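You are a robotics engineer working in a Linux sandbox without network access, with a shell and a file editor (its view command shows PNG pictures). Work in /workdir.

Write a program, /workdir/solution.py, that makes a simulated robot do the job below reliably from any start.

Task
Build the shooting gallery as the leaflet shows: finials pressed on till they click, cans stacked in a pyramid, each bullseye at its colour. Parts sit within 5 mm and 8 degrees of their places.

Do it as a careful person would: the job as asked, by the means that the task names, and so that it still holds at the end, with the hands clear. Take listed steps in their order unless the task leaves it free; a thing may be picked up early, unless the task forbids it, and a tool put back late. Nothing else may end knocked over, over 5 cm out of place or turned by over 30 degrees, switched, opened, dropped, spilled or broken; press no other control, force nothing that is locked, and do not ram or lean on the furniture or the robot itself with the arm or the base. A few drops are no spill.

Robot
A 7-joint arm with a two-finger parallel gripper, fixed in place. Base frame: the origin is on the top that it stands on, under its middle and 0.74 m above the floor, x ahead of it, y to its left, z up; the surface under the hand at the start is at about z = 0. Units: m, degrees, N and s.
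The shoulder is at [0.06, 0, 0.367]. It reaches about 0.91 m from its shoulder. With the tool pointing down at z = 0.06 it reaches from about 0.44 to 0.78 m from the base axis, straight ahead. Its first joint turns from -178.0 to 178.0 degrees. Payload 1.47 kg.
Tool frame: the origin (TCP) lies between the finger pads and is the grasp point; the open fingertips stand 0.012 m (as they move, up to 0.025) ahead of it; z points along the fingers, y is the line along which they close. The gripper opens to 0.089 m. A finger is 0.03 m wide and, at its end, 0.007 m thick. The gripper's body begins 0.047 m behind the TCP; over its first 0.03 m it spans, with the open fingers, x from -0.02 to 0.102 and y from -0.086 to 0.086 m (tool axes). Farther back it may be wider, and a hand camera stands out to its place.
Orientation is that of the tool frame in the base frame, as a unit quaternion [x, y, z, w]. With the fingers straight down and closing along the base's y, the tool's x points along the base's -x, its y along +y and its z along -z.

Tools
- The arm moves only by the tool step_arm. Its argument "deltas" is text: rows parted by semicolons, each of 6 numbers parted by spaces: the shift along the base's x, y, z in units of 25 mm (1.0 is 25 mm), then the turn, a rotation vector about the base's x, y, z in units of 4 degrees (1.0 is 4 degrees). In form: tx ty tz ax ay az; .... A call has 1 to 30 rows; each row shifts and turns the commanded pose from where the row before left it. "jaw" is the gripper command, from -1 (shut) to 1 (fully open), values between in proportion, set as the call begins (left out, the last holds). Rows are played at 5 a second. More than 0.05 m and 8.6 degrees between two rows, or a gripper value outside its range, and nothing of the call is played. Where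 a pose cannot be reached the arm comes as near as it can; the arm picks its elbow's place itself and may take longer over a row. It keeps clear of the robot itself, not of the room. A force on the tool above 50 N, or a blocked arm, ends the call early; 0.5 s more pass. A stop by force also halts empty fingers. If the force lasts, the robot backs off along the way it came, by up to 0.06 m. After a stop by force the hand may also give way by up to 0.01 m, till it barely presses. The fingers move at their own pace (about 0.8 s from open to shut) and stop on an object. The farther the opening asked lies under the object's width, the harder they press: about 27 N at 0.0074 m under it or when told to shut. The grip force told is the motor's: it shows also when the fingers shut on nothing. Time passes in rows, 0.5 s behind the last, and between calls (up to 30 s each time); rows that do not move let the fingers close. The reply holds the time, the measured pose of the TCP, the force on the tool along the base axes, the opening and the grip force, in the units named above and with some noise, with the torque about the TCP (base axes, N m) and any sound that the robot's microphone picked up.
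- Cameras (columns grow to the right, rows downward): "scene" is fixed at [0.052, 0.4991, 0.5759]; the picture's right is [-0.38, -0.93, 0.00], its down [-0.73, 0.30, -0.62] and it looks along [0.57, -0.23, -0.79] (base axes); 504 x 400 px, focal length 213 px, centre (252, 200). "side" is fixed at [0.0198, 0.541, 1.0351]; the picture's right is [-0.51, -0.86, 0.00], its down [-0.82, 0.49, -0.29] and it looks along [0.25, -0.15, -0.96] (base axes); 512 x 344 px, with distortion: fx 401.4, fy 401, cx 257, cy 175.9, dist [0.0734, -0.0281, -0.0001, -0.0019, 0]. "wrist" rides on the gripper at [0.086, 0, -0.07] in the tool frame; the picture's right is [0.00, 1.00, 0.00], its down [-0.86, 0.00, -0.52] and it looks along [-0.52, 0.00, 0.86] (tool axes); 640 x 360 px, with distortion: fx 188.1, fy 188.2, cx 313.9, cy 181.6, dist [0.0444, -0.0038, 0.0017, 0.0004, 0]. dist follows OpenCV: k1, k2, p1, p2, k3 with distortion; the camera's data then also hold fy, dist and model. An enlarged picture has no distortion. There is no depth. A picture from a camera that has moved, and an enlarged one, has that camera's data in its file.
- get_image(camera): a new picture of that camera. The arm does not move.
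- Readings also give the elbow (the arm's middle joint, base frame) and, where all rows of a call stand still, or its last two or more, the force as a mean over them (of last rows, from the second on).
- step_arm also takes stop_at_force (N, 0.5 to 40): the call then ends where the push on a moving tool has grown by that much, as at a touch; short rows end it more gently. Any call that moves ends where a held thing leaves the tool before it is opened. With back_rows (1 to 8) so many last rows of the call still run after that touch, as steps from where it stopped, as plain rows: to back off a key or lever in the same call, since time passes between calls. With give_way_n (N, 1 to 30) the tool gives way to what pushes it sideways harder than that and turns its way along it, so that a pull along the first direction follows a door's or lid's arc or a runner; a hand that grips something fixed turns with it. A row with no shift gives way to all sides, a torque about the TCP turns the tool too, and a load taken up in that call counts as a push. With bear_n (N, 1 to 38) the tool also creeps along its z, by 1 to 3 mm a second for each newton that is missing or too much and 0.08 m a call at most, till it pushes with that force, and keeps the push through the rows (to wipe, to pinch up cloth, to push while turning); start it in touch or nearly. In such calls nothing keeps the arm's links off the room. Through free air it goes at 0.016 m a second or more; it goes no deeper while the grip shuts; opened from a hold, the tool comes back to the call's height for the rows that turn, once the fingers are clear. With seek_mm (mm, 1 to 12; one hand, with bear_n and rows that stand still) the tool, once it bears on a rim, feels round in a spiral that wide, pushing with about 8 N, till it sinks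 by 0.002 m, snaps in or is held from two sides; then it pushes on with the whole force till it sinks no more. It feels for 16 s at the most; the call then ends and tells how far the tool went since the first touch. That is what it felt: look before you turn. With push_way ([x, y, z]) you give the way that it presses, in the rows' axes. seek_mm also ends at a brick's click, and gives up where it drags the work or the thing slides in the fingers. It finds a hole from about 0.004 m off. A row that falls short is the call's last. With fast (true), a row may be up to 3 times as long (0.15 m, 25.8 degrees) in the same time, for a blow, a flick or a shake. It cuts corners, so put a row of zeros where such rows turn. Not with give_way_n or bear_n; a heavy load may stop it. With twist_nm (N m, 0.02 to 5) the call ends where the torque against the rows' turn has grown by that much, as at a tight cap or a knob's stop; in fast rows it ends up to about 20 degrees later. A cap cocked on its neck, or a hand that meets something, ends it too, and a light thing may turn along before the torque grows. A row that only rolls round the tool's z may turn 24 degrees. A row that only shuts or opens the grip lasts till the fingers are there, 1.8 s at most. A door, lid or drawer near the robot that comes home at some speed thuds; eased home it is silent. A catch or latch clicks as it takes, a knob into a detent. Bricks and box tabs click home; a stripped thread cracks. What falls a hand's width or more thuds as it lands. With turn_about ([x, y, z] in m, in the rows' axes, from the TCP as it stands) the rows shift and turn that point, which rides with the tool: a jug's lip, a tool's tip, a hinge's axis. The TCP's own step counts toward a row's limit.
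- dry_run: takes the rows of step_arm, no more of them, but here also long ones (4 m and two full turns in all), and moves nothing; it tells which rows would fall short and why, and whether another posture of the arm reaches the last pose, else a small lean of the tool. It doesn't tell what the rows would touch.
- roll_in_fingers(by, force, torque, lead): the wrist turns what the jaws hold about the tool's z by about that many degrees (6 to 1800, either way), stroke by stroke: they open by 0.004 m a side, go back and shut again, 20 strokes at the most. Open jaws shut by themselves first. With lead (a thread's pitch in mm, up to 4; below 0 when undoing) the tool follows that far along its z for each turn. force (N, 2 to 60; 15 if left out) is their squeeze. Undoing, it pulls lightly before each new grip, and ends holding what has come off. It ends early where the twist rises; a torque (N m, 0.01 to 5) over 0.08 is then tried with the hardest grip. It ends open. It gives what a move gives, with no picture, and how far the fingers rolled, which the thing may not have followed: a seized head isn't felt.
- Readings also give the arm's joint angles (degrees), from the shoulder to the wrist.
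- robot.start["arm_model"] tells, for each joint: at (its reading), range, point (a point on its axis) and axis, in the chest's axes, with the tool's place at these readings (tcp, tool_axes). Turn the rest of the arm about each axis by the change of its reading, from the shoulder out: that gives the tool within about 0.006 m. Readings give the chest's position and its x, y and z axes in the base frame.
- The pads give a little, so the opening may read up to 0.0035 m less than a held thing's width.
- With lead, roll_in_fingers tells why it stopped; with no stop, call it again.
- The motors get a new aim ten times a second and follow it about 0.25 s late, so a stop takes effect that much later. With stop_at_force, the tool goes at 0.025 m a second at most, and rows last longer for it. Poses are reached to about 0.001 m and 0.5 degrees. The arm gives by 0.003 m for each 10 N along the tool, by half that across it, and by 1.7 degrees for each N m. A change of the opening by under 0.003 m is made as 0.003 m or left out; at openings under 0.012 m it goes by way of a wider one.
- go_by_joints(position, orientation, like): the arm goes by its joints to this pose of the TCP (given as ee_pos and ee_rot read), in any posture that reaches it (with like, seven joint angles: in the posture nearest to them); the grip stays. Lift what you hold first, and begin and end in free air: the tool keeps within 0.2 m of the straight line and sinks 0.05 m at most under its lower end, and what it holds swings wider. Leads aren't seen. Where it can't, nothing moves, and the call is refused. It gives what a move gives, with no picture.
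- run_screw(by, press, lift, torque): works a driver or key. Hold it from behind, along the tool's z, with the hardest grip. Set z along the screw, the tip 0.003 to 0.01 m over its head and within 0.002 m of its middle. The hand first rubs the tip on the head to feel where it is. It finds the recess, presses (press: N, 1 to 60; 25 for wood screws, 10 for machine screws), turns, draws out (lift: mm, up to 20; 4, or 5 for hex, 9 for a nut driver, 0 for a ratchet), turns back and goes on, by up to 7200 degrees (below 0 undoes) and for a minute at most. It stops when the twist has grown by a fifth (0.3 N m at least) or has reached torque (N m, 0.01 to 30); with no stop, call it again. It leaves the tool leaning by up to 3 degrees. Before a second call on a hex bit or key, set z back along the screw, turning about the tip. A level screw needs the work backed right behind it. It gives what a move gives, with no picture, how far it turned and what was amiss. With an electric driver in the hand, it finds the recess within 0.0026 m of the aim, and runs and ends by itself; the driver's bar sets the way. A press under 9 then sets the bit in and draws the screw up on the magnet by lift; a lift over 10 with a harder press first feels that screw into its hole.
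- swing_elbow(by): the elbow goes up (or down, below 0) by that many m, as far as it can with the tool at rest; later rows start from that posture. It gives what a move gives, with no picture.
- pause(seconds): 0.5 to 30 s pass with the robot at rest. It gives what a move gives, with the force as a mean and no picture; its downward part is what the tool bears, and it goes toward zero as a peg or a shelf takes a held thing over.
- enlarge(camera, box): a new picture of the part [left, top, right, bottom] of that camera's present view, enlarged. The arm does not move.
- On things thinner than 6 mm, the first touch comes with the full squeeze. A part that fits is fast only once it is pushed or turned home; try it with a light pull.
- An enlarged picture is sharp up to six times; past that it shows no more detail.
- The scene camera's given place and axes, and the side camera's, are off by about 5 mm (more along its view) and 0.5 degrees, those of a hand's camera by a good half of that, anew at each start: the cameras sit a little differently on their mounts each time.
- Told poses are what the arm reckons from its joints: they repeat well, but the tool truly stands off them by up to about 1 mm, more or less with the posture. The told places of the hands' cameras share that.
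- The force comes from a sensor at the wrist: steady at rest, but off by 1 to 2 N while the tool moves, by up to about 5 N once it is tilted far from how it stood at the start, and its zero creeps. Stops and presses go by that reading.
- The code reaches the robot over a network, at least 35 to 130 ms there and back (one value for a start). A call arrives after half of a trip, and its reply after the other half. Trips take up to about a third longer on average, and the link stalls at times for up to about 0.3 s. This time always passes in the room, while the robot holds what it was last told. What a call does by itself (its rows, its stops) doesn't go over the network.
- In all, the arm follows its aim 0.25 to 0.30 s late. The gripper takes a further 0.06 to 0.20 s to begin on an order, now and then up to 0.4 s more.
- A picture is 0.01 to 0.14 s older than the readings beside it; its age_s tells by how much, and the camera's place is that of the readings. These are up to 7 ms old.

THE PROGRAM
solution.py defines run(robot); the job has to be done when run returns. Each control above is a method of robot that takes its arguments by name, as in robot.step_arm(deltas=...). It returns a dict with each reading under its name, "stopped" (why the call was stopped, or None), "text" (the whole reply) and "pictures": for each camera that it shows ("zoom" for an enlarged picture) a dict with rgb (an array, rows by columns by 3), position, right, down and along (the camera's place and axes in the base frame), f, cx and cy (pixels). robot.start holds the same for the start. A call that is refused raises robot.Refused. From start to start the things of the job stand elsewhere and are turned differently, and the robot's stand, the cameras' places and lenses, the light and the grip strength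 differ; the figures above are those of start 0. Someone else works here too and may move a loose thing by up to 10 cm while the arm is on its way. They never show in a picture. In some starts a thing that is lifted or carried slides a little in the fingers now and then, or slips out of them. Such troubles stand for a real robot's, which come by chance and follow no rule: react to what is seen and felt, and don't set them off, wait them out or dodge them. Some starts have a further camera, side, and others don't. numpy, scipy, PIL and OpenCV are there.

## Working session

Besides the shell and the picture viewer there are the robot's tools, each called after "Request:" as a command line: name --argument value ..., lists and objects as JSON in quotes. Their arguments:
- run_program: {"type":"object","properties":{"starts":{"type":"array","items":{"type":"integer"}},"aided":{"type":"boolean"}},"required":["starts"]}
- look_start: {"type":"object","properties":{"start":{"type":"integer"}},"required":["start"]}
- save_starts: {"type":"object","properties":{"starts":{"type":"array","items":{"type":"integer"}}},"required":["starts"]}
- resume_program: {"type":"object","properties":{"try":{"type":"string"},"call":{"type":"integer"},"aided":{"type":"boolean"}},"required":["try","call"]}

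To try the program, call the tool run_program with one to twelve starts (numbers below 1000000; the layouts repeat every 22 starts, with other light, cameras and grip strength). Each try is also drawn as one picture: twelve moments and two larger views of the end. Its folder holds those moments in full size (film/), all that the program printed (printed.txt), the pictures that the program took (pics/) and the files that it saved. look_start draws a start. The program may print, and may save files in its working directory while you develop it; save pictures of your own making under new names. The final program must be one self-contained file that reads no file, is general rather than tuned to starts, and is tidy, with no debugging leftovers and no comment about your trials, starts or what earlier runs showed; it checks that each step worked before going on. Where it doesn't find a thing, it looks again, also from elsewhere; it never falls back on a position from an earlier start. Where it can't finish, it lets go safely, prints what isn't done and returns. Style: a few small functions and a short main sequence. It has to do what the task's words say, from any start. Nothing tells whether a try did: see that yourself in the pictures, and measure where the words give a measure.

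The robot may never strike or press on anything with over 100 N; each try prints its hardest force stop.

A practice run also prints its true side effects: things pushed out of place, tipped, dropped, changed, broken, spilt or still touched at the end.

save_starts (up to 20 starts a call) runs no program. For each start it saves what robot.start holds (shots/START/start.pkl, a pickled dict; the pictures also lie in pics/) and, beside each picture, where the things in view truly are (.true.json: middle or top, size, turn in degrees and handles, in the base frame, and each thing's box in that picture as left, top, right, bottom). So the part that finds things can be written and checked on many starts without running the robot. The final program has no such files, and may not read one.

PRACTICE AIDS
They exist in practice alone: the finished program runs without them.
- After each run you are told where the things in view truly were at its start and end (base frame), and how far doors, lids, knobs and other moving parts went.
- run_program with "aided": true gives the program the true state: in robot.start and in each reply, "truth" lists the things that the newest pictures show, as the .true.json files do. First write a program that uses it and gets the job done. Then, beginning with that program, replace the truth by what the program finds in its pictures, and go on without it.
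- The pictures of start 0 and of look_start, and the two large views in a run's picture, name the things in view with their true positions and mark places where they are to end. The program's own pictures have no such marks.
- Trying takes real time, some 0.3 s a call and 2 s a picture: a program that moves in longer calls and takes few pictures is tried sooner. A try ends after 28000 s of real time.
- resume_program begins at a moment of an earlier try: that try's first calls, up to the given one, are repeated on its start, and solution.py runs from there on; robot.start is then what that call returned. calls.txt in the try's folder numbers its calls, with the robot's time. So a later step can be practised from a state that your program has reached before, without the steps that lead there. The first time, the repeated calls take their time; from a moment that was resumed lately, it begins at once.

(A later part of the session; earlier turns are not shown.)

```bash
cd /workdir && ls && wc -l src/*.py && grep -l "leant on" runs/*/log.txt
```

```text
ba.py
build.py
cal0.npy
data
dev_tail.py
dv.py
ed.py
geo.py
lg.sh
lib0.py
mont.py
ov.py
pics
pk.py
rp.py
runs
shots
solution.py
src
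src_v1
src_v2
src_v3
start0
t.py
t10.py
t11.py
t12.py
t13.py
t14.py
t15.py
t16.py
t17.py
t18.py
t19.py
t2.py
t20.py
t3.py
t4.py
t5.py
t6.py
t7.py
t8.py
t9.py
top.py
tr.py
v
x
  160 src/a_geometry.py
  217 src/b_vision.py
  262 src/c_kit.py
  200 src/d_arm.py
  112 src/e_setup.py
  128 src/g_search.py
  180 src/h_bench.py
  169 src/i_plan.py
  206 src/j_steps.py
   31 src/z_main.py
 1665 total
runs/014_start9/log.txt
runs/022_start33/log.txt
runs/022_start55/log.txt
```

```bash
cd /workdir && cat src/a_geometry.py src/d_arm.py
```

```text
"""Builds the shooting gallery of the leaflet.

Lengths are in mm and angles in degrees; poses are 4x4 matrices.
Kit frame:  origin on the mat under the middle of the base board, x to the right, y to the back.
Part frame: origin in the middle of the part's underside, z up.
Hand frame: origin between the shut fingertips, x toward the camera, y along the jaws, z toward the wrist.
"""
from collections import Counter
from contextlib import suppress
from dataclasses import dataclass
from functools import cached_property, lru_cache
from itertools import chain, permutations, product

import cv2
import numpy as np
from numpy.linalg import inv, norm
from scipy.ndimage import grey_dilation, map_coordinates, maximum_filter
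from scipy.optimize import least_squares
from scipy.spatial.transform import Rotation


class Trouble(Exception):
    """A step did not work."""


class NoRoom(Trouble):
    """The hand cannot get to where it should go."""


def must(stop):
    if stop:
        raise Trouble(f"the arm was {stop.split(';')[0]}")


# ---------------------------------------------------------------- poses and solids

def at(x=0.0, y=0.0, z=0.0):
    pose = np.eye(4)
    pose[:3, 3] = x, y, z
    return pose


def motion(six):
    """The pose for a shift and a rotation vector."""
    pose = at(*six[:3])
    pose[:3, :3] = Rotation.from_rotvec(np.array(six[3:], float), degrees=True).as_matrix()
    return pose


def turn(x=0.0, y=0.0, z=0.0):
    return motion([0, 0, 0, x, y, z])


def difference(start, end):
    """The shift and the rotation vector from one pose to another, along the outer axes."""
    rotation = Rotation.from_matrix(end[:3, :3] @ start[:3, :3].T)
    return np.r_[end[:3, 3] - start[:3, 3], rotation.as_rotvec(degrees=True)]


def moved(pose, six):
    """The pose shifted, and turned about its own origin, along the outer axes."""
    return at(*pose[:3, 3]) @ motion(six) @ at(*-pose[:3, 3]) @ pose


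def apply(pose, points):
    return np.asarray(points, float) @ pose[:3, :3].T + pose[:3, 3]


def coordinates(frame, points):
    """The points' x, y and z in a frame, as three arrays."""
    points = np.asarray(points, float)
    return (frame[:3, :3].T @ (points.reshape(-1, 3).T - frame[:3, 3:])).reshape(3, *points.shape[:-1])


def heading(vector):
    return np.degrees(np.arctan2(vector[1], vector[0]))


def tilt(pose):
    return np.degrees(np.arccos(np.clip(pose[2, 2], -1, 1)))


def levelled(pose):
    return at(*pose[:3, 3]) @ turn(z=heading(pose[:, 0]))


def wrap(angle):
    return (angle + 180) % 360 - 180


def corners(xs, ys, zs):
    return np.array(list(product(xs, ys, zs)), float)


def ring(radius, z, x=0.0, y=0.0):
    angles = np.linspace(0, 2 * np.pi, 64, endpoint=False)
    return np.c_[x + radius * np.cos(angles), y + radius * np.sin(angles), np.full(64, float(z))]


@dataclass(eq=False)
class Solid:
    """A box, or a cylinder along its z."""
    pose: np.ndarray
    half: np.ndarray
    round: bool = False

    def put(self, pose):
        return Solid(pose @ self.pose, self.half, self.round)

    def distance(self, points):
        x, y, z = np.abs(coordinates(self.pose, points))
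        sides = [np.hypot(x, y)] if self.round else [x, y]
        out = np.array([length - half for length, half in zip([*sides, z], self.half[self.round:])])
        return np.sqrt((np.maximum(out, 0) ** 2).sum(0)) + np.minimum(out.max(0), 0)

    def hides(self, eye, points):
        enter, leave = 0, 1
        for origin, ends, half in zip(coordinates(self.pose, eye), coordinates(self.pose, points), self.half):
            near, far = (np.array([[-half], [half]]) - origin) / (ends - origin + 1e-9)
            enter, leave = np.maximum(enter, np.minimum(near, far)), np.minimum(leave, np.maximum(near, far))
        return enter < leave

    @cached_property
    def bounds(self):
        extent = np.abs(self.pose[:3, :3]) @ self.half
        return self.pose[:3, 3] - extent, self.pose[:3, 3] + extent

    def skin(self, spacing):
        """Points on the surface."""
        grid = corners(*(np.linspace(-1, 1, int(np.ceil(2 * h / spacing)) + 1) for h in self.half))
        grid = grid[np.abs(grid).max(1) == 1]
        if self.round:
            grid[:, :2] *= np.abs(grid[:, :2]).max(1)[:, None] / (norm(grid[:, :2], axis=1)[:, None] + 1e-9)
        return apply(self.pose, grid * self.half)


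def box(xs, ys, zs):
    limits = np.array([xs, ys, zs], float)
    return Solid(at(*limits.mean(1)), np.abs(limits[:, 1] - limits[:, 0]) / 2)


def cylinder(radius, zs, x=0.0, y=0.0):
    return Solid(at(x, y, np.mean(zs)), np.array([radius, radius, (zs[1] - zs[0]) / 2]), True)


def clearance(points, solids, radii=0.0):
    """The least gap between the points, or balls round them, and the solids; 30 mm counts as plenty."""
    lows, highs = np.array([solid.bounds for solid in solids]).transpose(1, 0, 2)
    apart = np.maximum(lows - (points.T + radii).max(1), (points.T - radii).min(1) - highs).max(1)
    gap = 30
    for number in np.argsort(apart):
        if apart[number] < gap:
            gap = min(gap, (solids[number].distance(points) - radii).min())
    return gap


def span(half, middle=0.0):
    return middle - half, middle + half


# ---------------------------------------------------------------- the arm

TOOL = at(z=25) @ turn(x=180)
MOUNT = at(86, 0, 95) @ turn(y=31.08) @ turn(z=-90) @ turn(x=180)
WIDEST, STILL = 88.8, "0 0 0 0 0 0"
SHOULDER, UPPER_ARM, FOREARM, NEAREST, FARTHEST = np.array([60.0, 0.0, 367.0]), 298, 351, 155, 647
MAST = cylinder(40, (100, 1100), -105, 170)
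STAND = [box(span(140), (-132, 215), (68, 100)), cylinder(85, (0, 68)), cylinder(80, (100, 480), 60), MAST]


def finger_rise(opening):
    """The fingertips move on an arc: how far they stand back at this opening."""
    return (opening / 2 - 10) ** 2 / 91


def finger_solids(opening):
    half, rise = opening / 2, finger_rise(opening)
    pieces = [(PAD, 0, 7.5, 0, 39), (9, 7.5, 13.5, 8, 39), (14, 4, 17, 39, 72)]
    return [box(span(x), (side * (half + inner), side * (half + outer)), (rise + low, rise + high))
            for side in (-1, 1) for x, inner, outer, low, high in pieces]


@lru_cache
def hand_cloud(opening):
    """Points on the hand, with the radius of the ball that each stands for."""
    half, rise = opening / 2, finger_rise(opening)
    elbow = [np.interp(opening, [6, 25, 40, 89], values) for values in ([56, 65, 70, 87], [64, 68, 72, 92])]
    joints = np.array([(half + 15, rise + 42), (half + 26, rise + 55), elbow, (52, elbow[1] + 30)])
    link = np.concatenate([np.linspace(a, b, 6) for a, b in zip(joints, joints[1:])])
    fine = [solid.skin(6) for solid in finger_solids(opening)]
    fine += [np.c_[np.full(len(link), x), side * link[:, 0], link[:, 1]] for x in (-7, 7) for side in (-1, 1)]
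    fine.append(box(span(14), span(14), span(14)).put(at(92, 0, 107) @ turn(y=36)).skin(7))
    coarse = [box((-20, 27), span(52), (72, 105)), box((-33, 37), span(52), (105, 165)),
              box((-58, -30), span(18), (105, 147)), box((35, 90), span(6), (120, 150))]
    fine, coarse = np.concatenate(fine), np.concatenate([solid.skin(13) for solid in coarse])
    wrist = np.linspace([0, 0, 190], [0, 0, 340], 6)
    return np.r_[fine, coarse, wrist], np.repeat([0, 2, 55], [len(fine), len(coarse), len(wrist)])


class Arm:
    """The robot, moved and read in the kit frame."""

    def __init__(self, robot):
        self.robot, self.reading, self.kit = robot, robot.start, np.eye(4)
        self.lens = robot.start["pictures"]["wrist"]
        self.mount, self.heard = MOUNT, ""

    @property
    def hand(self):
        tool = at(*1000 * np.asarray(self.reading["ee_pos"]))
        tool[:3, :3] = Rotation.from_quat(self.reading["ee_rot"]).as_matrix()
        return inv(self.kit) @ tool @ inv(TOOL)

    @property
    def opening(self):
        return 1000 * self.reading["opening"]

    @property
    def shoulder(self):
        return apply(inv(self.kit), SHOULDER)

    def joints(self, hand):
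        """The middle of the wrist, which lies beside the hand's axis, and that of the elbow, when it is on top."""
        x, y, _ = coordinates(hand, self.shoulder)
        wrist = apply(hand, [76 * x / np.hypot(x, y), 76 * y / np.hypot(x, y), 272])
        x, y, z = wrist - self.shoulder
        length, level = norm([x, y, z]), np.hypot(x, y)
        cosine = (UPPER_ARM ** 2 + length ** 2 - FOREARM ** 2) / (2 * UPPER_ARM * length)
        rise = np.arctan2(z, level) + np.arccos(np.clip(cosine, -1, 1))
        return wrist, self.shoulder + UPPER_ARM * np.array([x / level * np.cos(rise), y / level * np.cos(rise), np.sin(rise)])

    def spare(self, hand):
        """How far the arm is from being stretched, from being folded, and from having its elbow at the mast."""
        wrist, elbow = self.joints(hand)
        length = norm(wrist - self.shoulder)
        return min(FARTHEST - length, length - NEAREST, MAST.distance(apply(self.kit, elbow)) - 95)

    def bend(self, hand):
        """How far the hand is bent down from the forearm's line. Near 0, the wrist may flip over."""
        wrist, elbow = self.joints(hand)
        over = np.cross(turn(z=self.outward(hand) + 90)[:3, 0], elbow - wrist)
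        return np.degrees(np.arcsin(hand[:3, 2] @ over / norm(over)))

    def forearm_gap(self, hand, solids):
        """The room round the forearm, which bulges to its right. It comes low only if the hand leans."""
        if tilt(hand) < 22:
            return 30
        wrist, elbow = self.joints(hand)
        bulge = wrist + 70 * turn(z=self.outward(hand) - 90)[:3, 0]
        low = [solid for solid in solids if solid.bounds[1][2] < 300]
        return clearance(np.r_[[wrist], np.linspace(bulge, (wrist + elbow) / 2, 7)], low, 52)

    def within_reach(self, hand, margin=0):
        """The pose, shifted toward or away from the shoulder if it is too far or too near."""
        way = turn(z=self.outward(hand))[:3, 0]
        poses = (at(*shift * way) @ hand for shift in sorted(range(-400, 400, 4), key=abs))
        return next((pose for pose in poses if self.spare(pose) >= margin), hand)

    def outward(self, hand):
        return heading(apply(hand, [0, 0, 272]) - self.shoulder)

    def swing(self, hand):
        """How far the camera is turned away from pointing outward. The last joint ends at 175 degrees."""
        return wrap(self.outward(hand) - heading(hand[:, 0]))

    def between(self, start, end, spacing):
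        """Poses along the straight line, turning the way that the last joint allows."""
        yaws = [heading(start[:, 0]), heading(end[:, 0])]
        yaw = wrap(self.outward(end) - self.outward(start)) - self.swing(end) + self.swing(start)
        leans = [turn(z=-angle) @ at(*-pose[:3, 3]) @ pose for angle, pose in zip(yaws, (start, end))]
        lean, shift = difference(*leans), end[:3, 3] - start[:3, 3]
        count = int(np.ceil(max(norm(shift) / spacing, (abs(yaw) + norm(lean)) / min(spacing / 3, 8), 1)))
        return [at(*start[:3, 3] + share * shift) @ turn(z=yaws[0] + share * yaw) @ motion(share * lean) @ leans[0]
                for share in np.arange(1, count + 1) / count]

    def rows(self, poses):
        tools, rows = [self.kit @ pose @ TOOL for pose in [self.hand, *poses]], []
        for step in map(difference, tools, tools[1:]):
            count = int(max(norm(step[:3]) / 45, norm(step[3:]) / 8)) + 1
            rows += [" ".join(f"{value:.4f}" for value in step / count / np.repeat([25, 4], 3))] * count
        return rows

    def play(self, rows, **options):
        """Returns why the robot stopped early, if it did."""
        for first in range(0, len(rows), 30):
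            try:
                self.reading = self.robot.step_arm(deltas=";".join(rows[first:first + 30]), **options)
            except self.robot.Refused as refusal:
                return f"refused a move: {refusal}"
            self.heard += self.reading.get("heard") or ""
            if self.reading["stopped"]:
                return self.reading["stopped"]

    def follow(self, poses, **options):
        return self.play(self.rows([*poses, poses[-1]]), **options)

    def move(self, hand, spacing=30, **options):
        return self.follow(self.between(self.hand, hand, spacing), **options)

    def settle(self, hand, point):
        """Corrects the pose in small steps until this point of the hand frame is where it should be."""
        for _ in range(3):
            if norm(apply(self.hand, point) - apply(hand, point)) > 0.45:
                self.follow([hand])

    def take_posture(self, hand, joints):
        """Goes by the joints to a pose close by, with joint angles like these."""
        tool = self.kit @ hand @ TOOL
        with suppress(self.robot.Refused):
            self.reading = self.robot.go_by_joints(position=(tool[:3, 3] / 1000).tolist(), like=list(map(float, joints)),
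                                                   orientation=Rotation.from_matrix(tool[:3, :3]).as_quat().tolist())

    def untwist(self):
        """Turns the camera outward, with the elbow on top and the wrist in mid-range. This takes free air."""
        hand = at(*self.hand[:3, 3]) @ turn(z=self.outward(self.hand))
        self.take_posture(hand, [heading(self.kit @ hand[:, 0]), -10, 0, 125, 0, 60, 0])
        print('untwisted', np.round(self.reading["joint angles"]), self.reading['t'])  # dev

    def raise_elbow(self):
        """The elbow drifts sideways as the arm moves. Brings it back on top, in small steps, with the hand at rest."""
        for _ in range(12):
            joints = np.array(self.reading["joint angles"])
            step = np.clip(joints[2], -25, 25)
            if abs(step) < 12:
                return
            joints[[0, 2]] += step, -step
            self.take_posture(self.hand, joints)
            print('elbow', joints.round(), np.round(self.reading["joint angles"]), self.reading['t'])  # dev
            if abs(self.reading["joint angles"][2]) > abs(joints[2] + step) - 2:
                return

    def reaches(self, hand):
        """Asks the robot whether it can go straight to this pose."""
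        return "would fall short" not in self.robot.dry_run(deltas=";".join(self.rows([hand])))

    def open_to(self, opening):
        self.play([STILL] * 3, jaw=float(np.clip(2 * opening / WIDEST - 1, -1, 1)))

    def holds(self, width):
        return self.reading["finger_force"] > 8 and min(width - 4, 0.65 * width) < self.opening < width + 3

    def wrist_view(self, picture):
        hand = self.hand
        hand[:3, :3] = (inv(self.kit) @ told_camera(picture) @ inv(MOUNT))[:3, :3]
        palm = box((-20, 27), span(self.opening / 2 + 45), (70, 165))
        return View(picture, hand @ self.mount, hand, [solid.put(hand) for solid in (*finger_solids(self.opening + 1), palm)])

    def look(self, points=None):
        """A picture from the hand's camera, enlarged round the points if any are given."""
        size = np.array(self.lens["rgb"].shape[1::-1])
        if points is not None:
            pixels = View(self.lens, self.hand @ self.mount).project(points).clip(0, size)
            half = size * np.clip(((np.ptp(pixels, axis=0) + 16) / size).max(), 1 / 6, 1) / 2
            middle = np.clip((pixels.min(0) + pixels.max(0)) / 2, half, size - half)
        if points is None or half[0] > 0.4 * size[0]:
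            return self.wrist_view(self.robot.get_image(camera="wrist")["pictures"]["wrist"])
        frame = [int(value) for value in np.r_[middle - half, middle + half]]
        return self.wrist_view(self.robot.enlarge(camera="wrist", box=frame)["pictures"]["zoom"])
```

```bash
cd /workdir && cat src/c_kit.py src/e_setup.py
```

```text
# ---------------------------------------------------------------- the kit

TABLE_TOP, BOARD_TOP, BLOCK_TOP, HOLE_FLOOR, POST_TOP = -11, 18, 36, 3, 128
PAD = 15.5
DOTS = (-90, -30, 30, 90)
MAT, BOARD = box(span(351), (-124, 176), (TABLE_TOP, 0)), box(span(145), span(80), (0, BOARD_TOP))
BLOCK = box(span(54), span(18, -2), (BOARD_TOP, BLOCK_TOP))
TABLE = box(span(1500), span(1500), (-100, TABLE_TOP))
SHEET = at(0, 198, TABLE_TOP) @ turn(x=-27.3)
LEAFLET = [box(span(210), (3, 60), (0, 311)).put(SHEET), box(span(210), (232, 400), (TABLE_TOP, 50))]
LEAFLET_OUTLINE = Shape(apply(SHEET, corners(span(211), [0], [0, 311])), "any")
TUB = box((382, 620), (-31, 280), (TABLE_TOP, 68))
SURROUND, LABEL = box(span(157), span(92), (0, 12)), box(span(53), span(9, -107), span(0.1))
WALLS = [box(span(1500), (400, 500), (0, 1500)), box((-700, -590), span(1500), (0, 1500))]
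ROOM = [TABLE, MAT, BOARD, BLOCK, SURROUND, TUB, *WALLS]


def dot(x):
    return Shape(ring(7.8, BOARD_TOP, x, -68), "colour")


BOARD_SHAPES = [
    *map(dot, DOTS),
    *(Shape(ring(12.5, BLOCK_TOP, x, -2), "dark") for x in (-29, 0, 29)),
    *(Shape(ring(14.5, BLOCK_TOP, x, -2), "bright") for x in (-29, 0, 29)),
    Shape(corners(span(145), span(80), [BOARD_TOP]), "any")]


def ground(points):
    """The height of the surface under each point."""
    tops = [np.where((np.abs(points[..., :2] - solid.pose[:2, 3]) < solid.half[:2]).all(-1),
                     solid.pose[2, 3] + solid.half[2], TABLE_TOP) for solid in (MAT, BOARD, BLOCK)]
    return np.max(tops, axis=0)


@dataclass(eq=False)
class Rest:
    """A way in which a part stands or lies on a level surface.

    pose:   the part's pose over the origin
    yaws:   the headings at which it is searched for
    shapes: the outlines that it shows
    grips:  poses of the fingertips over the origin, each with a cost
    rolls:  by how much the jaws may be askew as they close on it
    """
    pose: np.ndarray
    yaws: range
    shapes: list
    grips: list
    rolls: range = range(1)


@dataclass(eq=False)
class Kind:
    """A sort of part.

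    turns:  motions that leave it looking the same
    rests:  how it may stand or lie, upright first
    holder: what keeps it upright on the mat at first
    """
    name: str
    solids: list
    turns: list
    rests: list
    holder: list = ()

    def __post_init__(self):
        self.skin = np.concatenate([solid.skin(6) for solid in self.solids])

    def cloud(self, pose):
        return apply(pose, self.skin)

    def rest(self, pose):
        return min(self.rests, key=lambda rest: tilt(pose @ inv(rest.pose)))

    def stance(self, pose):
        """The frame of the surface on which it would rest in this pose."""
        return pose @ inv(self.rest(pose).pose)

    def alike(self, pose):
        """The poses that look the same and have the same side up."""
        level = self.rest(pose).pose
        return [pose @ turned for turned in self.turns if tilt(level @ turned @ inv(level)) < 1]

    def width(self, grip):
        """How far apart the jaws are when they hold it."""
        return np.ptp(self.skin @ grip[:3, 1])

    def ways(self, pose):
        """All the poses in which it could rest at the same place."""
        return [at(*self.stance(pose)[:3, 3]) @ turn(z=yaw) @ rest.pose for rest in self.rests for yaw in rest.yaws]


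@dataclass(eq=False)
class Part:
    """A part, and other poses that it may have instead."""
    kind: Kind
    colour: str
    pose: np.ndarray
    rivals: list = ()

    @property
    def solids(self):
        return [solid.put(self.pose) for solid in self.kind.solids]


def grips(height, leans, offsets=(0,), yaws=(0,), cost=0.0):
    """Hand poses with the pads' lowest corner at this height, leaning and shifted toward the camera."""
    return [(turn(z=yaw) @ at(offset, 0, height + PAD * abs(np.sin(np.radians(lean)))) @ turn(y=lean),
             cost + abs(lean) / 40 + abs(offset) / 60) for lean, offset, yaw in product(leans, offsets, yaws)]


def tipping_grips(height, x, z, leans=range(30, 61, 5)):
    """Hand poses that lean toward +x, so as to tip a part up. The edge of the fingertips passes through (x, z)."""
    return [(at(x + (z - height) / np.tan(np.radians(lean)), 0, height) @ turn(y=lean) @ at(-PAD) @ turn(z=yaw),
             1 + abs(lean - 45) / 40) for lean, yaw in product(leans, (0, 180))]


def pinches(x, z, depths=(3.5, 7), rolls=(0,), yaws=(0,), cost=0.0):
    """Hand poses that have the point (x, z) between the pads, so far from their tips."""
    return [(at(x, 0, z) @ turn(x=roll) @ turn(z=yaw) @ turn(y=lean) @ at(-spot, 0, -depth) @ turn(z=flip),
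             cost + abs(lean) / 40 + abs(roll) / 10 + abs(spot) / 15 + 2 - depth / 5)
            for roll, yaw, lean, spot, depth, flip
            in product(rolls, yaws, range(-60, 61, 10), (-11, -6, 0, 6, 11), depths, ANY_WAY)]


def yaw_turns(step, flips=()):
    return [flip @ turn(z=yaw) for flip in (np.eye(4), *flips) for yaw in range(0, 360, step)]


def upside_down(height):
    return at(z=height) @ turn(x=180)


def lying(radius, middle, roll=0):
    """The pose of a part that lies with its top toward +x."""
    return at(-middle, 0, radius) @ turn(y=90) @ turn(z=roll)


def near_side(points, eye):
    return (points[:, :2] * (eye[:2] - points[:, :2])).sum(1) > 0


def from_below(points, eye):
    return np.full(len(points), eye[2] < -0.25 * norm(eye))


def clear_of_disc(points, eye):
    rays = (eye - points) / norm(eye - points, axis=1)[:, None]
    return (points[:, 2] < 21) & (DISC.distance(points + rays * np.arange(2, 60, 4)[:, None, None]).min(0) > 0.3)


def face_ring(radius, y):
    return apply(at(z=43) @ turn(x=90), ring(radius, -y))


UPRIGHT, ANY_WAY = np.eye(4), (0, 180)

POST_SHAPES = [
    Shape(np.r_[corners(span(11), span(13), [0]), corners(span(12), span(14), [1, 125])], "any"),
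    Shape(corners(span(12), span(14), [125]), "any",
          lambda points, eye: (eye[2] > 130) & ((points[:, 0] < 4) | (np.abs(points[:, 1]) > 7))),
    Shape(np.r_[ring(4.2, 125, -4), ring(4.2, 145, -4), ring(2.2, 149, -4)], "any"),
    Shape(corners([12], span(3.5), [0, 118]), "dark", lambda points, eye: (eye[0] > 30) & (points[:, 2] < 115))]
POST = Kind("post", [box(span(12), span(14), (0, 125)), cylinder(4.2, (125, 149), -4)], [UPRIGHT], [
    Rest(UPRIGHT, range(0, 360, 45), POST_SHAPES, grips(90, range(-30, 31, 10), yaws=(0, 90, 180, 270))),
    *(Rest(lying(radius, 62, roll), range(0, 360, 6), POST_SHAPES,
           tipping_grips(4, 25, 12) + tipping_grips(4, 5, 12) + grips(6, (-20, 0, 20), (-30, 0, 30), ANY_WAY))
      for radius, roll in ((12, 0), (14, 90), (12, 180), (14, 270)))],
    [box(span(20), span(22), (0, 12))])

SLAT_OUTLINE = Shape(np.r_[corners(span(114.5), span(3), [2, 34]), corners(span(112.5), span(3), [0, 36])], "colour")
SLAT_TOP = Shape(corners(span(113.5), span(3), [36]), "any")
FLAT = at(0, 18, 3) @ turn(x=90)
SLAT = Kind("slat", [box(span(114.5), span(3), (0, 36))], yaw_turns(180, [upside_down(36)]), [
    Rest(UPRIGHT, range(0, 180, 2), [SLAT_OUTLINE, SLAT_TOP],
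         [grip for height, cost in ((6, 0), (16, 0.8)) for offsets, extra in (((20, 30), 0), ((-70, -55, -35, 50, 70), 0.7))
          for grip in grips(height, range(-20, 21, 5), offsets, cost=cost + extra)], range(-9, 10)),
    Rest(FLAT, range(0, 180, 3), [SLAT_OUTLINE],
         grips(1, range(-45, 46, 15), range(-90, 91, 15))
         + [(FLAT @ tips, cost) for tips, cost in grips(8, (-15, 0, 15), (0, 25), ANY_WAY)], range(-24, 25, 4))],
    [box(span(6, x), span(11), (0, 12)) for x in (-85, 85)])
ACROSS_POSTS = at(0, 54, POST_TOP) @ FLAT

BEAM = Kind("beam", [box(span(140), span(14), (0, 12))], yaw_turns(180), [
    Rest(UPRIGHT, range(0, 180, 3),
         [Shape(corners(span(140), span(14), [0, 12]), "colour"), *(Shape(ring(6.5, 12, x), "dark") for x in (-124, 124))],
         grips(2.5, range(-15, 16, 5), (-90, -80, -70, 35, 50, 70, 80, 90)), range(-6, 7, 3))])

FINIAL_OUTLINE = Shape(np.concatenate([ring(*size) for size in ((9.9, 0), (10.5, 0.6), (10.5, 13), (9, 18), (4.5, 21))]), "any")
FINIAL_HOLE, ASKEW = Shape(ring(4.1, 0.8), "dark", from_below), [side * yaw for yaw in (4, 8, 12, 16, 20, 40, 65) for side in (-1, 1)]
FINIAL = Kind("finial", [cylinder(10.5, (0, 18)), cylinder(6, (18, 21))], yaw_turns(10), [
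    Rest(UPRIGHT, range(1), [Shape(ring(9, 18), "any", near_side), FINIAL_OUTLINE],
         grips(3, range(-35, 36, 5), (-6, 0, 6)) + grips(6, range(-20, 21, 10), (-6, 0, 6), cost=1.5)),
    Rest(lying(10.5, 10), range(0, 360, 45), [FINIAL_OUTLINE, FINIAL_HOLE],
         tipping_grips(1.5, -4, 10.5) + pinches(-3.5, 10.5, rolls=(0, -10, 10))
         + pinches(0.5, 10.5, (-1.5, 4), yaws=[90], cost=1) + pinches(-1, 10.5, (3.5, 6), yaws=ASKEW, cost=1.5)),
    Rest(at(z=11.4) @ turn(y=150) @ at(z=-10.5), range(0, 360, 45), [FINIAL_OUTLINE, FINIAL_HOLE],
         pinches(-2, 15, (5, 9)) + pinches(-1, 13, [7], yaws=(*ASKEW, 90), cost=1.5)),
    Rest(upside_down(21), range(1), [FINIAL_OUTLINE, FINIAL_HOLE], tipping_grips(1.5, 0, 12) + pinches(0, 14))])

CAN_BAND = [Shape(ring(12.5, z), "colour", near_side) for z in (6, 22)]
CAN = Kind("can", [cylinder(12.5, (0, 28))], yaw_turns(10, [upside_down(28)]), [
    Rest(UPRIGHT, range(1), [Shape(ring(12, 28), "any"), *CAN_BAND], grips(3.5, range(-40, 41, 5), (-6, 0, 3, 6))),
    Rest(lying(12.5, 14), range(0, 180, 30), [Shape(np.r_[ring(12.5, 0), ring(12.5, 28)], "any"), *CAN_BAND],
         tipping_grips(2, -3, 12.5) + pinches(0, 12.5) + pinches(0, 12.5, (-4, 4), yaws=[90], cost=1))])

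DISC = cylinder(20, span(3)).put(at(z=43) @ turn(x=90))
BULLSEYE_SHAPES = [
    Shape(np.r_[face_ring(20, -3), face_ring(20, 3)], "colour", lambda points, _: points[:, 2] > 26),
    Shape(np.r_[corners(span(6.2), span(2.2), [0]), corners(span(7), span(3), [0.8, 24])], "any", clear_of_disc)]
BULLSEYE = Kind("bullseye", [DISC, box(span(7), span(3), (0, 25))], yaw_turns(180), [
    Rest(UPRIGHT, range(0, 180, 15), BULLSEYE_SHAPES, grips(42, range(-30, 31, 10)), range(-9, 10, 3)),
    Rest(lying(3, 43, 90), range(0, 360, 30), BULLSEYE_SHAPES,
         tipping_grips(1, -2.5, 3.5) + grips(1, [0], yaws=ANY_WAY), range(-20, 21, 4)),
    Rest(at(z=20) @ turn(y=72) @ at(z=-43), range(0, 360, 15), BULLSEYE_SHAPES,
         tipping_grips(8, 0, 16, range(20, 56, 5)), range(-9, 10, 3))],
    [box(span(15), span(11), (0, 12))])


@dataclass(eq=False)
class Seat:
    """A place for a part.

    depth:  how far it is let down into its guides
    push:   the force that brings it home, in N
    shapes: outlines to aim by
    """
    kind: Kind
    colour: str
    pose: np.ndarray
    depth: float = 0
    push: float = 3
    shapes: list = ()
    part: Part = None


def hole(x, y, half_x, half_y):
    """The two rims of a chamfered hole in the board."""
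    return [Shape(corners(span(half_x + grow, x), span(half_y + grow, y), [BOARD_TOP - 1.2 + grow]), "any")
            for grow in (0, 1.2)]


def peg(x):
    tip = ring(2.2, POST_TOP + 24, x, 54)
    return [Shape(np.r_[ring(4.2, POST_TOP + 12, x, 54), ring(4.2, POST_TOP + 20, x, 54), tip], "any"), Shape(tip, "any")]


def building_order(side, dots):
    """The seats in the leaflet's order. The posts and each row of cans begin at this side, 1 for right and -1 for left."""
    slats, rows = zip(("green", "teal", "blue"), BOARD_TOP + 36 * np.arange(3)), [(29, 0, -29), (14.5, -14.5), (0,)]
    return [
        *(Seat(POST, "wood", at(x, 54, HOLE_FLOOR) @ turn(z=yaw), BOARD_TOP - HOLE_FLOOR, 10, hole(x, 54, 12.2, 14.2))
          for x, yaw in ((120, 180), (-120, 0))[::side]),
        *(Seat(SLAT, colour, at(0, 54, z), POST_TOP - z, 5) for colour, z in slats),
        Seat(BEAM, "red", at(0, 54, POST_TOP), 24, 6),
        *(Seat(FINIAL, "white", at(x, 54, POST_TOP + 12), 12, 5, peg(x)) for x in (-124, 124)),
        *(Seat(CAN, "orange", at(side * x, -2, BLOCK_TOP + 28 * row)) for row, xs in enumerate(rows) for x in xs),
        *(Seat(BULLSEYE, colour, at(x, -52, HOLE_FLOOR), BOARD_TOP - HOLE_FLOOR, 6, [*hole(x, -52, 7.3, 3.3), dot(x)])
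          for colour, x in zip(dots, DOTS))]


# ---------------------------------------------------------------- finding the board and calibrating the camera

def correlate(layer, points, weights, step):
    """For each cell of a level grid, the weighted sum of the layer at these offsets."""
    cells = np.rint(points[:, :2] / step).astype(int)
    reach = np.abs(cells).max()
    kernel = np.zeros((2 * reach + 1, 2 * reach + 1), np.float32)
    np.add.at(kernel, (cells[:, 1] + reach, cells[:, 0] + reach), weights)
    return cv2.filter2D(layer.astype(np.float32), -1, kernel, borderType=cv2.BORDER_CONSTANT)


def board_guesses(view, reach, yaws):
    """Poses at which the view shows a wooden board on a blue mat, the likeliest first."""
    step = reach / 150
    grid = level_grid(span(reach), span(reach), 18, step)
    yellowness, seen = hues(view.sample(view.project(grid)))[..., 1], view.sees(grid)
    woodiness = seen * np.tanh(5 * (yellowness - np.percentile(yellowness[seen], [1, 97]).mean()))
    points = level_grid(span(380), (-155, 175), 0, step).reshape(-1, 3)
    mat, board, block = (box(xs, ys, span(1)).distance(points) < 0 for xs, ys in (
        (span(350), (-122, 175)), (span(148), span(83)), (span(54), span(18))))
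    areas = [(0.3, ~mat), (0.7, board & ~block), (-0.8, mat & ~board), (-0.2, block)]
    weights = sum(weight * area / area.sum() for weight, area in areas)
    guesses = []
    for yaw in yaws:
        score = correlate(woodiness, apply(turn(z=yaw), points), weights, step)
        x, y, _ = grid.reshape(-1, 3)[score.argmax()]
        guesses.append((score.max(), at(x, y, 11) @ turn(z=yaw)))
    return [pose for _, pose in sorted(guesses, key=lambda guess: -guess[0])]


def viewpoint(arm, x, y, height, yaws, lean=0):
    """A hand pose from which the camera, at this height, looks down on the place.

    The first of the headings is preferred, unless the arm would then have to keep far off.
    """
    solids, options = ROOM + LEAFLET + [solid.put(inv(arm.kit)) for solid in STAND], []
    for yaw in yaws:
        wanted = at(x, y, height) @ turn(z=yaw) @ at(height * np.tan(np.radians(13 + lean / 2))) @ turn(y=lean)
        hand = arm.within_reach(wanted @ at(*-MOUNT[:3, 3]), 25)
        points, radii = hand_cloud(round(WIDEST))
        awkward = abs(arm.swing(hand)) > 150 or clearance(apply(hand, points), solids, radii) < 20
        options.append((1000 * awkward + 80 * (yaw != yaws[0]) + norm(apply(hand, MOUNT[:3, 3]) - wanted[:3, 3]), hand))
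    return min(options, key=lambda option: option[0])[1]


def find_board(arm):
    """Sets the arm's kit frame from a fixed camera's picture, and checks it from above."""
    arm.move(at(z=max(340 - arm.hand[2, 3], 0)) @ arm.hand, jaw=1)
    arm.untwist()
    for name in ("scene", "side", "wrist"):
        if name not in arm.robot.start["pictures"]:
            continue
        picture = arm.robot.get_image(camera=name)["pictures"][name]
        arm.kit = board_guesses(View(picture, told_camera(picture)), 900, range(-180, 180, 3))[0]
        arm.move(viewpoint(arm, 0, 0, 365, [arm.outward(np.eye(4))]), 40)
        arm.raise_elbow()
        view = arm.look()
        guess = board_guesses(view, 450, np.r_[-6:7:2, 174:187:2])[0] @ at(z=-11)
        pose, quality = fit([view], BOARD_SHAPES, guess, [5, 5, 8, 0, 0, 2])
        print('board', name, difference(np.eye(4), guess), difference(np.eye(4), pose), quality)  # dev
        if quality > 0.6:
            arm.kit = arm.kit @ pose
            return View(view.picture, inv(pose) @ view.camera)
    raise Trouble("the base board was not found")


def sightings(view, shapes, pose):
    """Points of the shapes, the pixels at which their edges are seen, and the edges' normals."""
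    pose, quality = fit([view], shapes, pose, [4, 4, 4, 0.4, 0.4, 0.6])
    print('sighting', difference(np.eye(4), pose), quality)  # dev
    found = []
    for mark in gather([view], shapes, pose, 0.8):
        shift, distinct = nearest_edges(mark)
        found.append([a[distinct] for a in (mark.points, mark.pixels + shift[:, None] * mark.normals, mark.normals)])
    return [view, *map(np.concatenate, zip(*found))]


def pad_shapes(opening):
    """The tip edges and the far edges of the pads' inner faces, for wide open jaws."""
    def straight(points, _):
        return (np.abs(points[:, 0]) < 10) & (points[:, 2] < 14) | (points[:, 0] < -15) & (points[:, 2] > 17)
    return [Shape(corners(span(15.7), [side * (opening / 2 + 0.7)], [13.2, 36]), "dark", straight) for side in (-1, 1)]


def calibrate(arm):
    """Works out where the camera sits on the hand, and where the board lies, from three sides."""
    board, pads, shapes = [], [], pad_shapes(arm.opening)
    for swing in (-100, 0, 100):
        arm.move(viewpoint(arm, 0, -25, 245, [arm.outward(np.eye(4)) - swing]), 40)
        arm.raise_elbow()
        arm.open_to(WIDEST)
        board.append(sightings(arm.look(corners(span(100), (-78, 20), [18])), BOARD_SHAPES, np.eye(4)))
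        picture = arm.look(apply(arm.hand, np.concatenate([shape.points for shape in shapes]))).picture
        pads.append(sightings(View(picture, arm.mount), shapes, np.eye(4)))

    def corrections(values):
        return arm.mount @ motion(values[:6]), motion([*values[6:9], 0, 0, values[9]])

    def misses(values):
        mount, kit = corrections(values)
        cameras = [inv(kit) @ view.hand @ mount for view, *_ in board] + [mount] * len(pads)
        gaps = [((view.project(points, camera) - pixels) * normals).sum(1) / view.scale(points) / 0.2
                for (view, points, pixels, normals), camera in zip(board + pads, cameras)]
        return np.concatenate([*gaps, values[:3] / 3, values[3:6] / 0.3])

    start = least_squares(misses, np.zeros(10), loss="soft_l1").x
    result = least_squares(misses, start, loss="cauchy")
    arm.mount, kit = corrections(result.x)
    arm.kit = arm.kit @ kit
    print('calibrated', result.x, 'rms', np.median(np.abs(result.fun)) * 0.2, 'kit', difference(np.eye(4), arm.kit))  # dev
```

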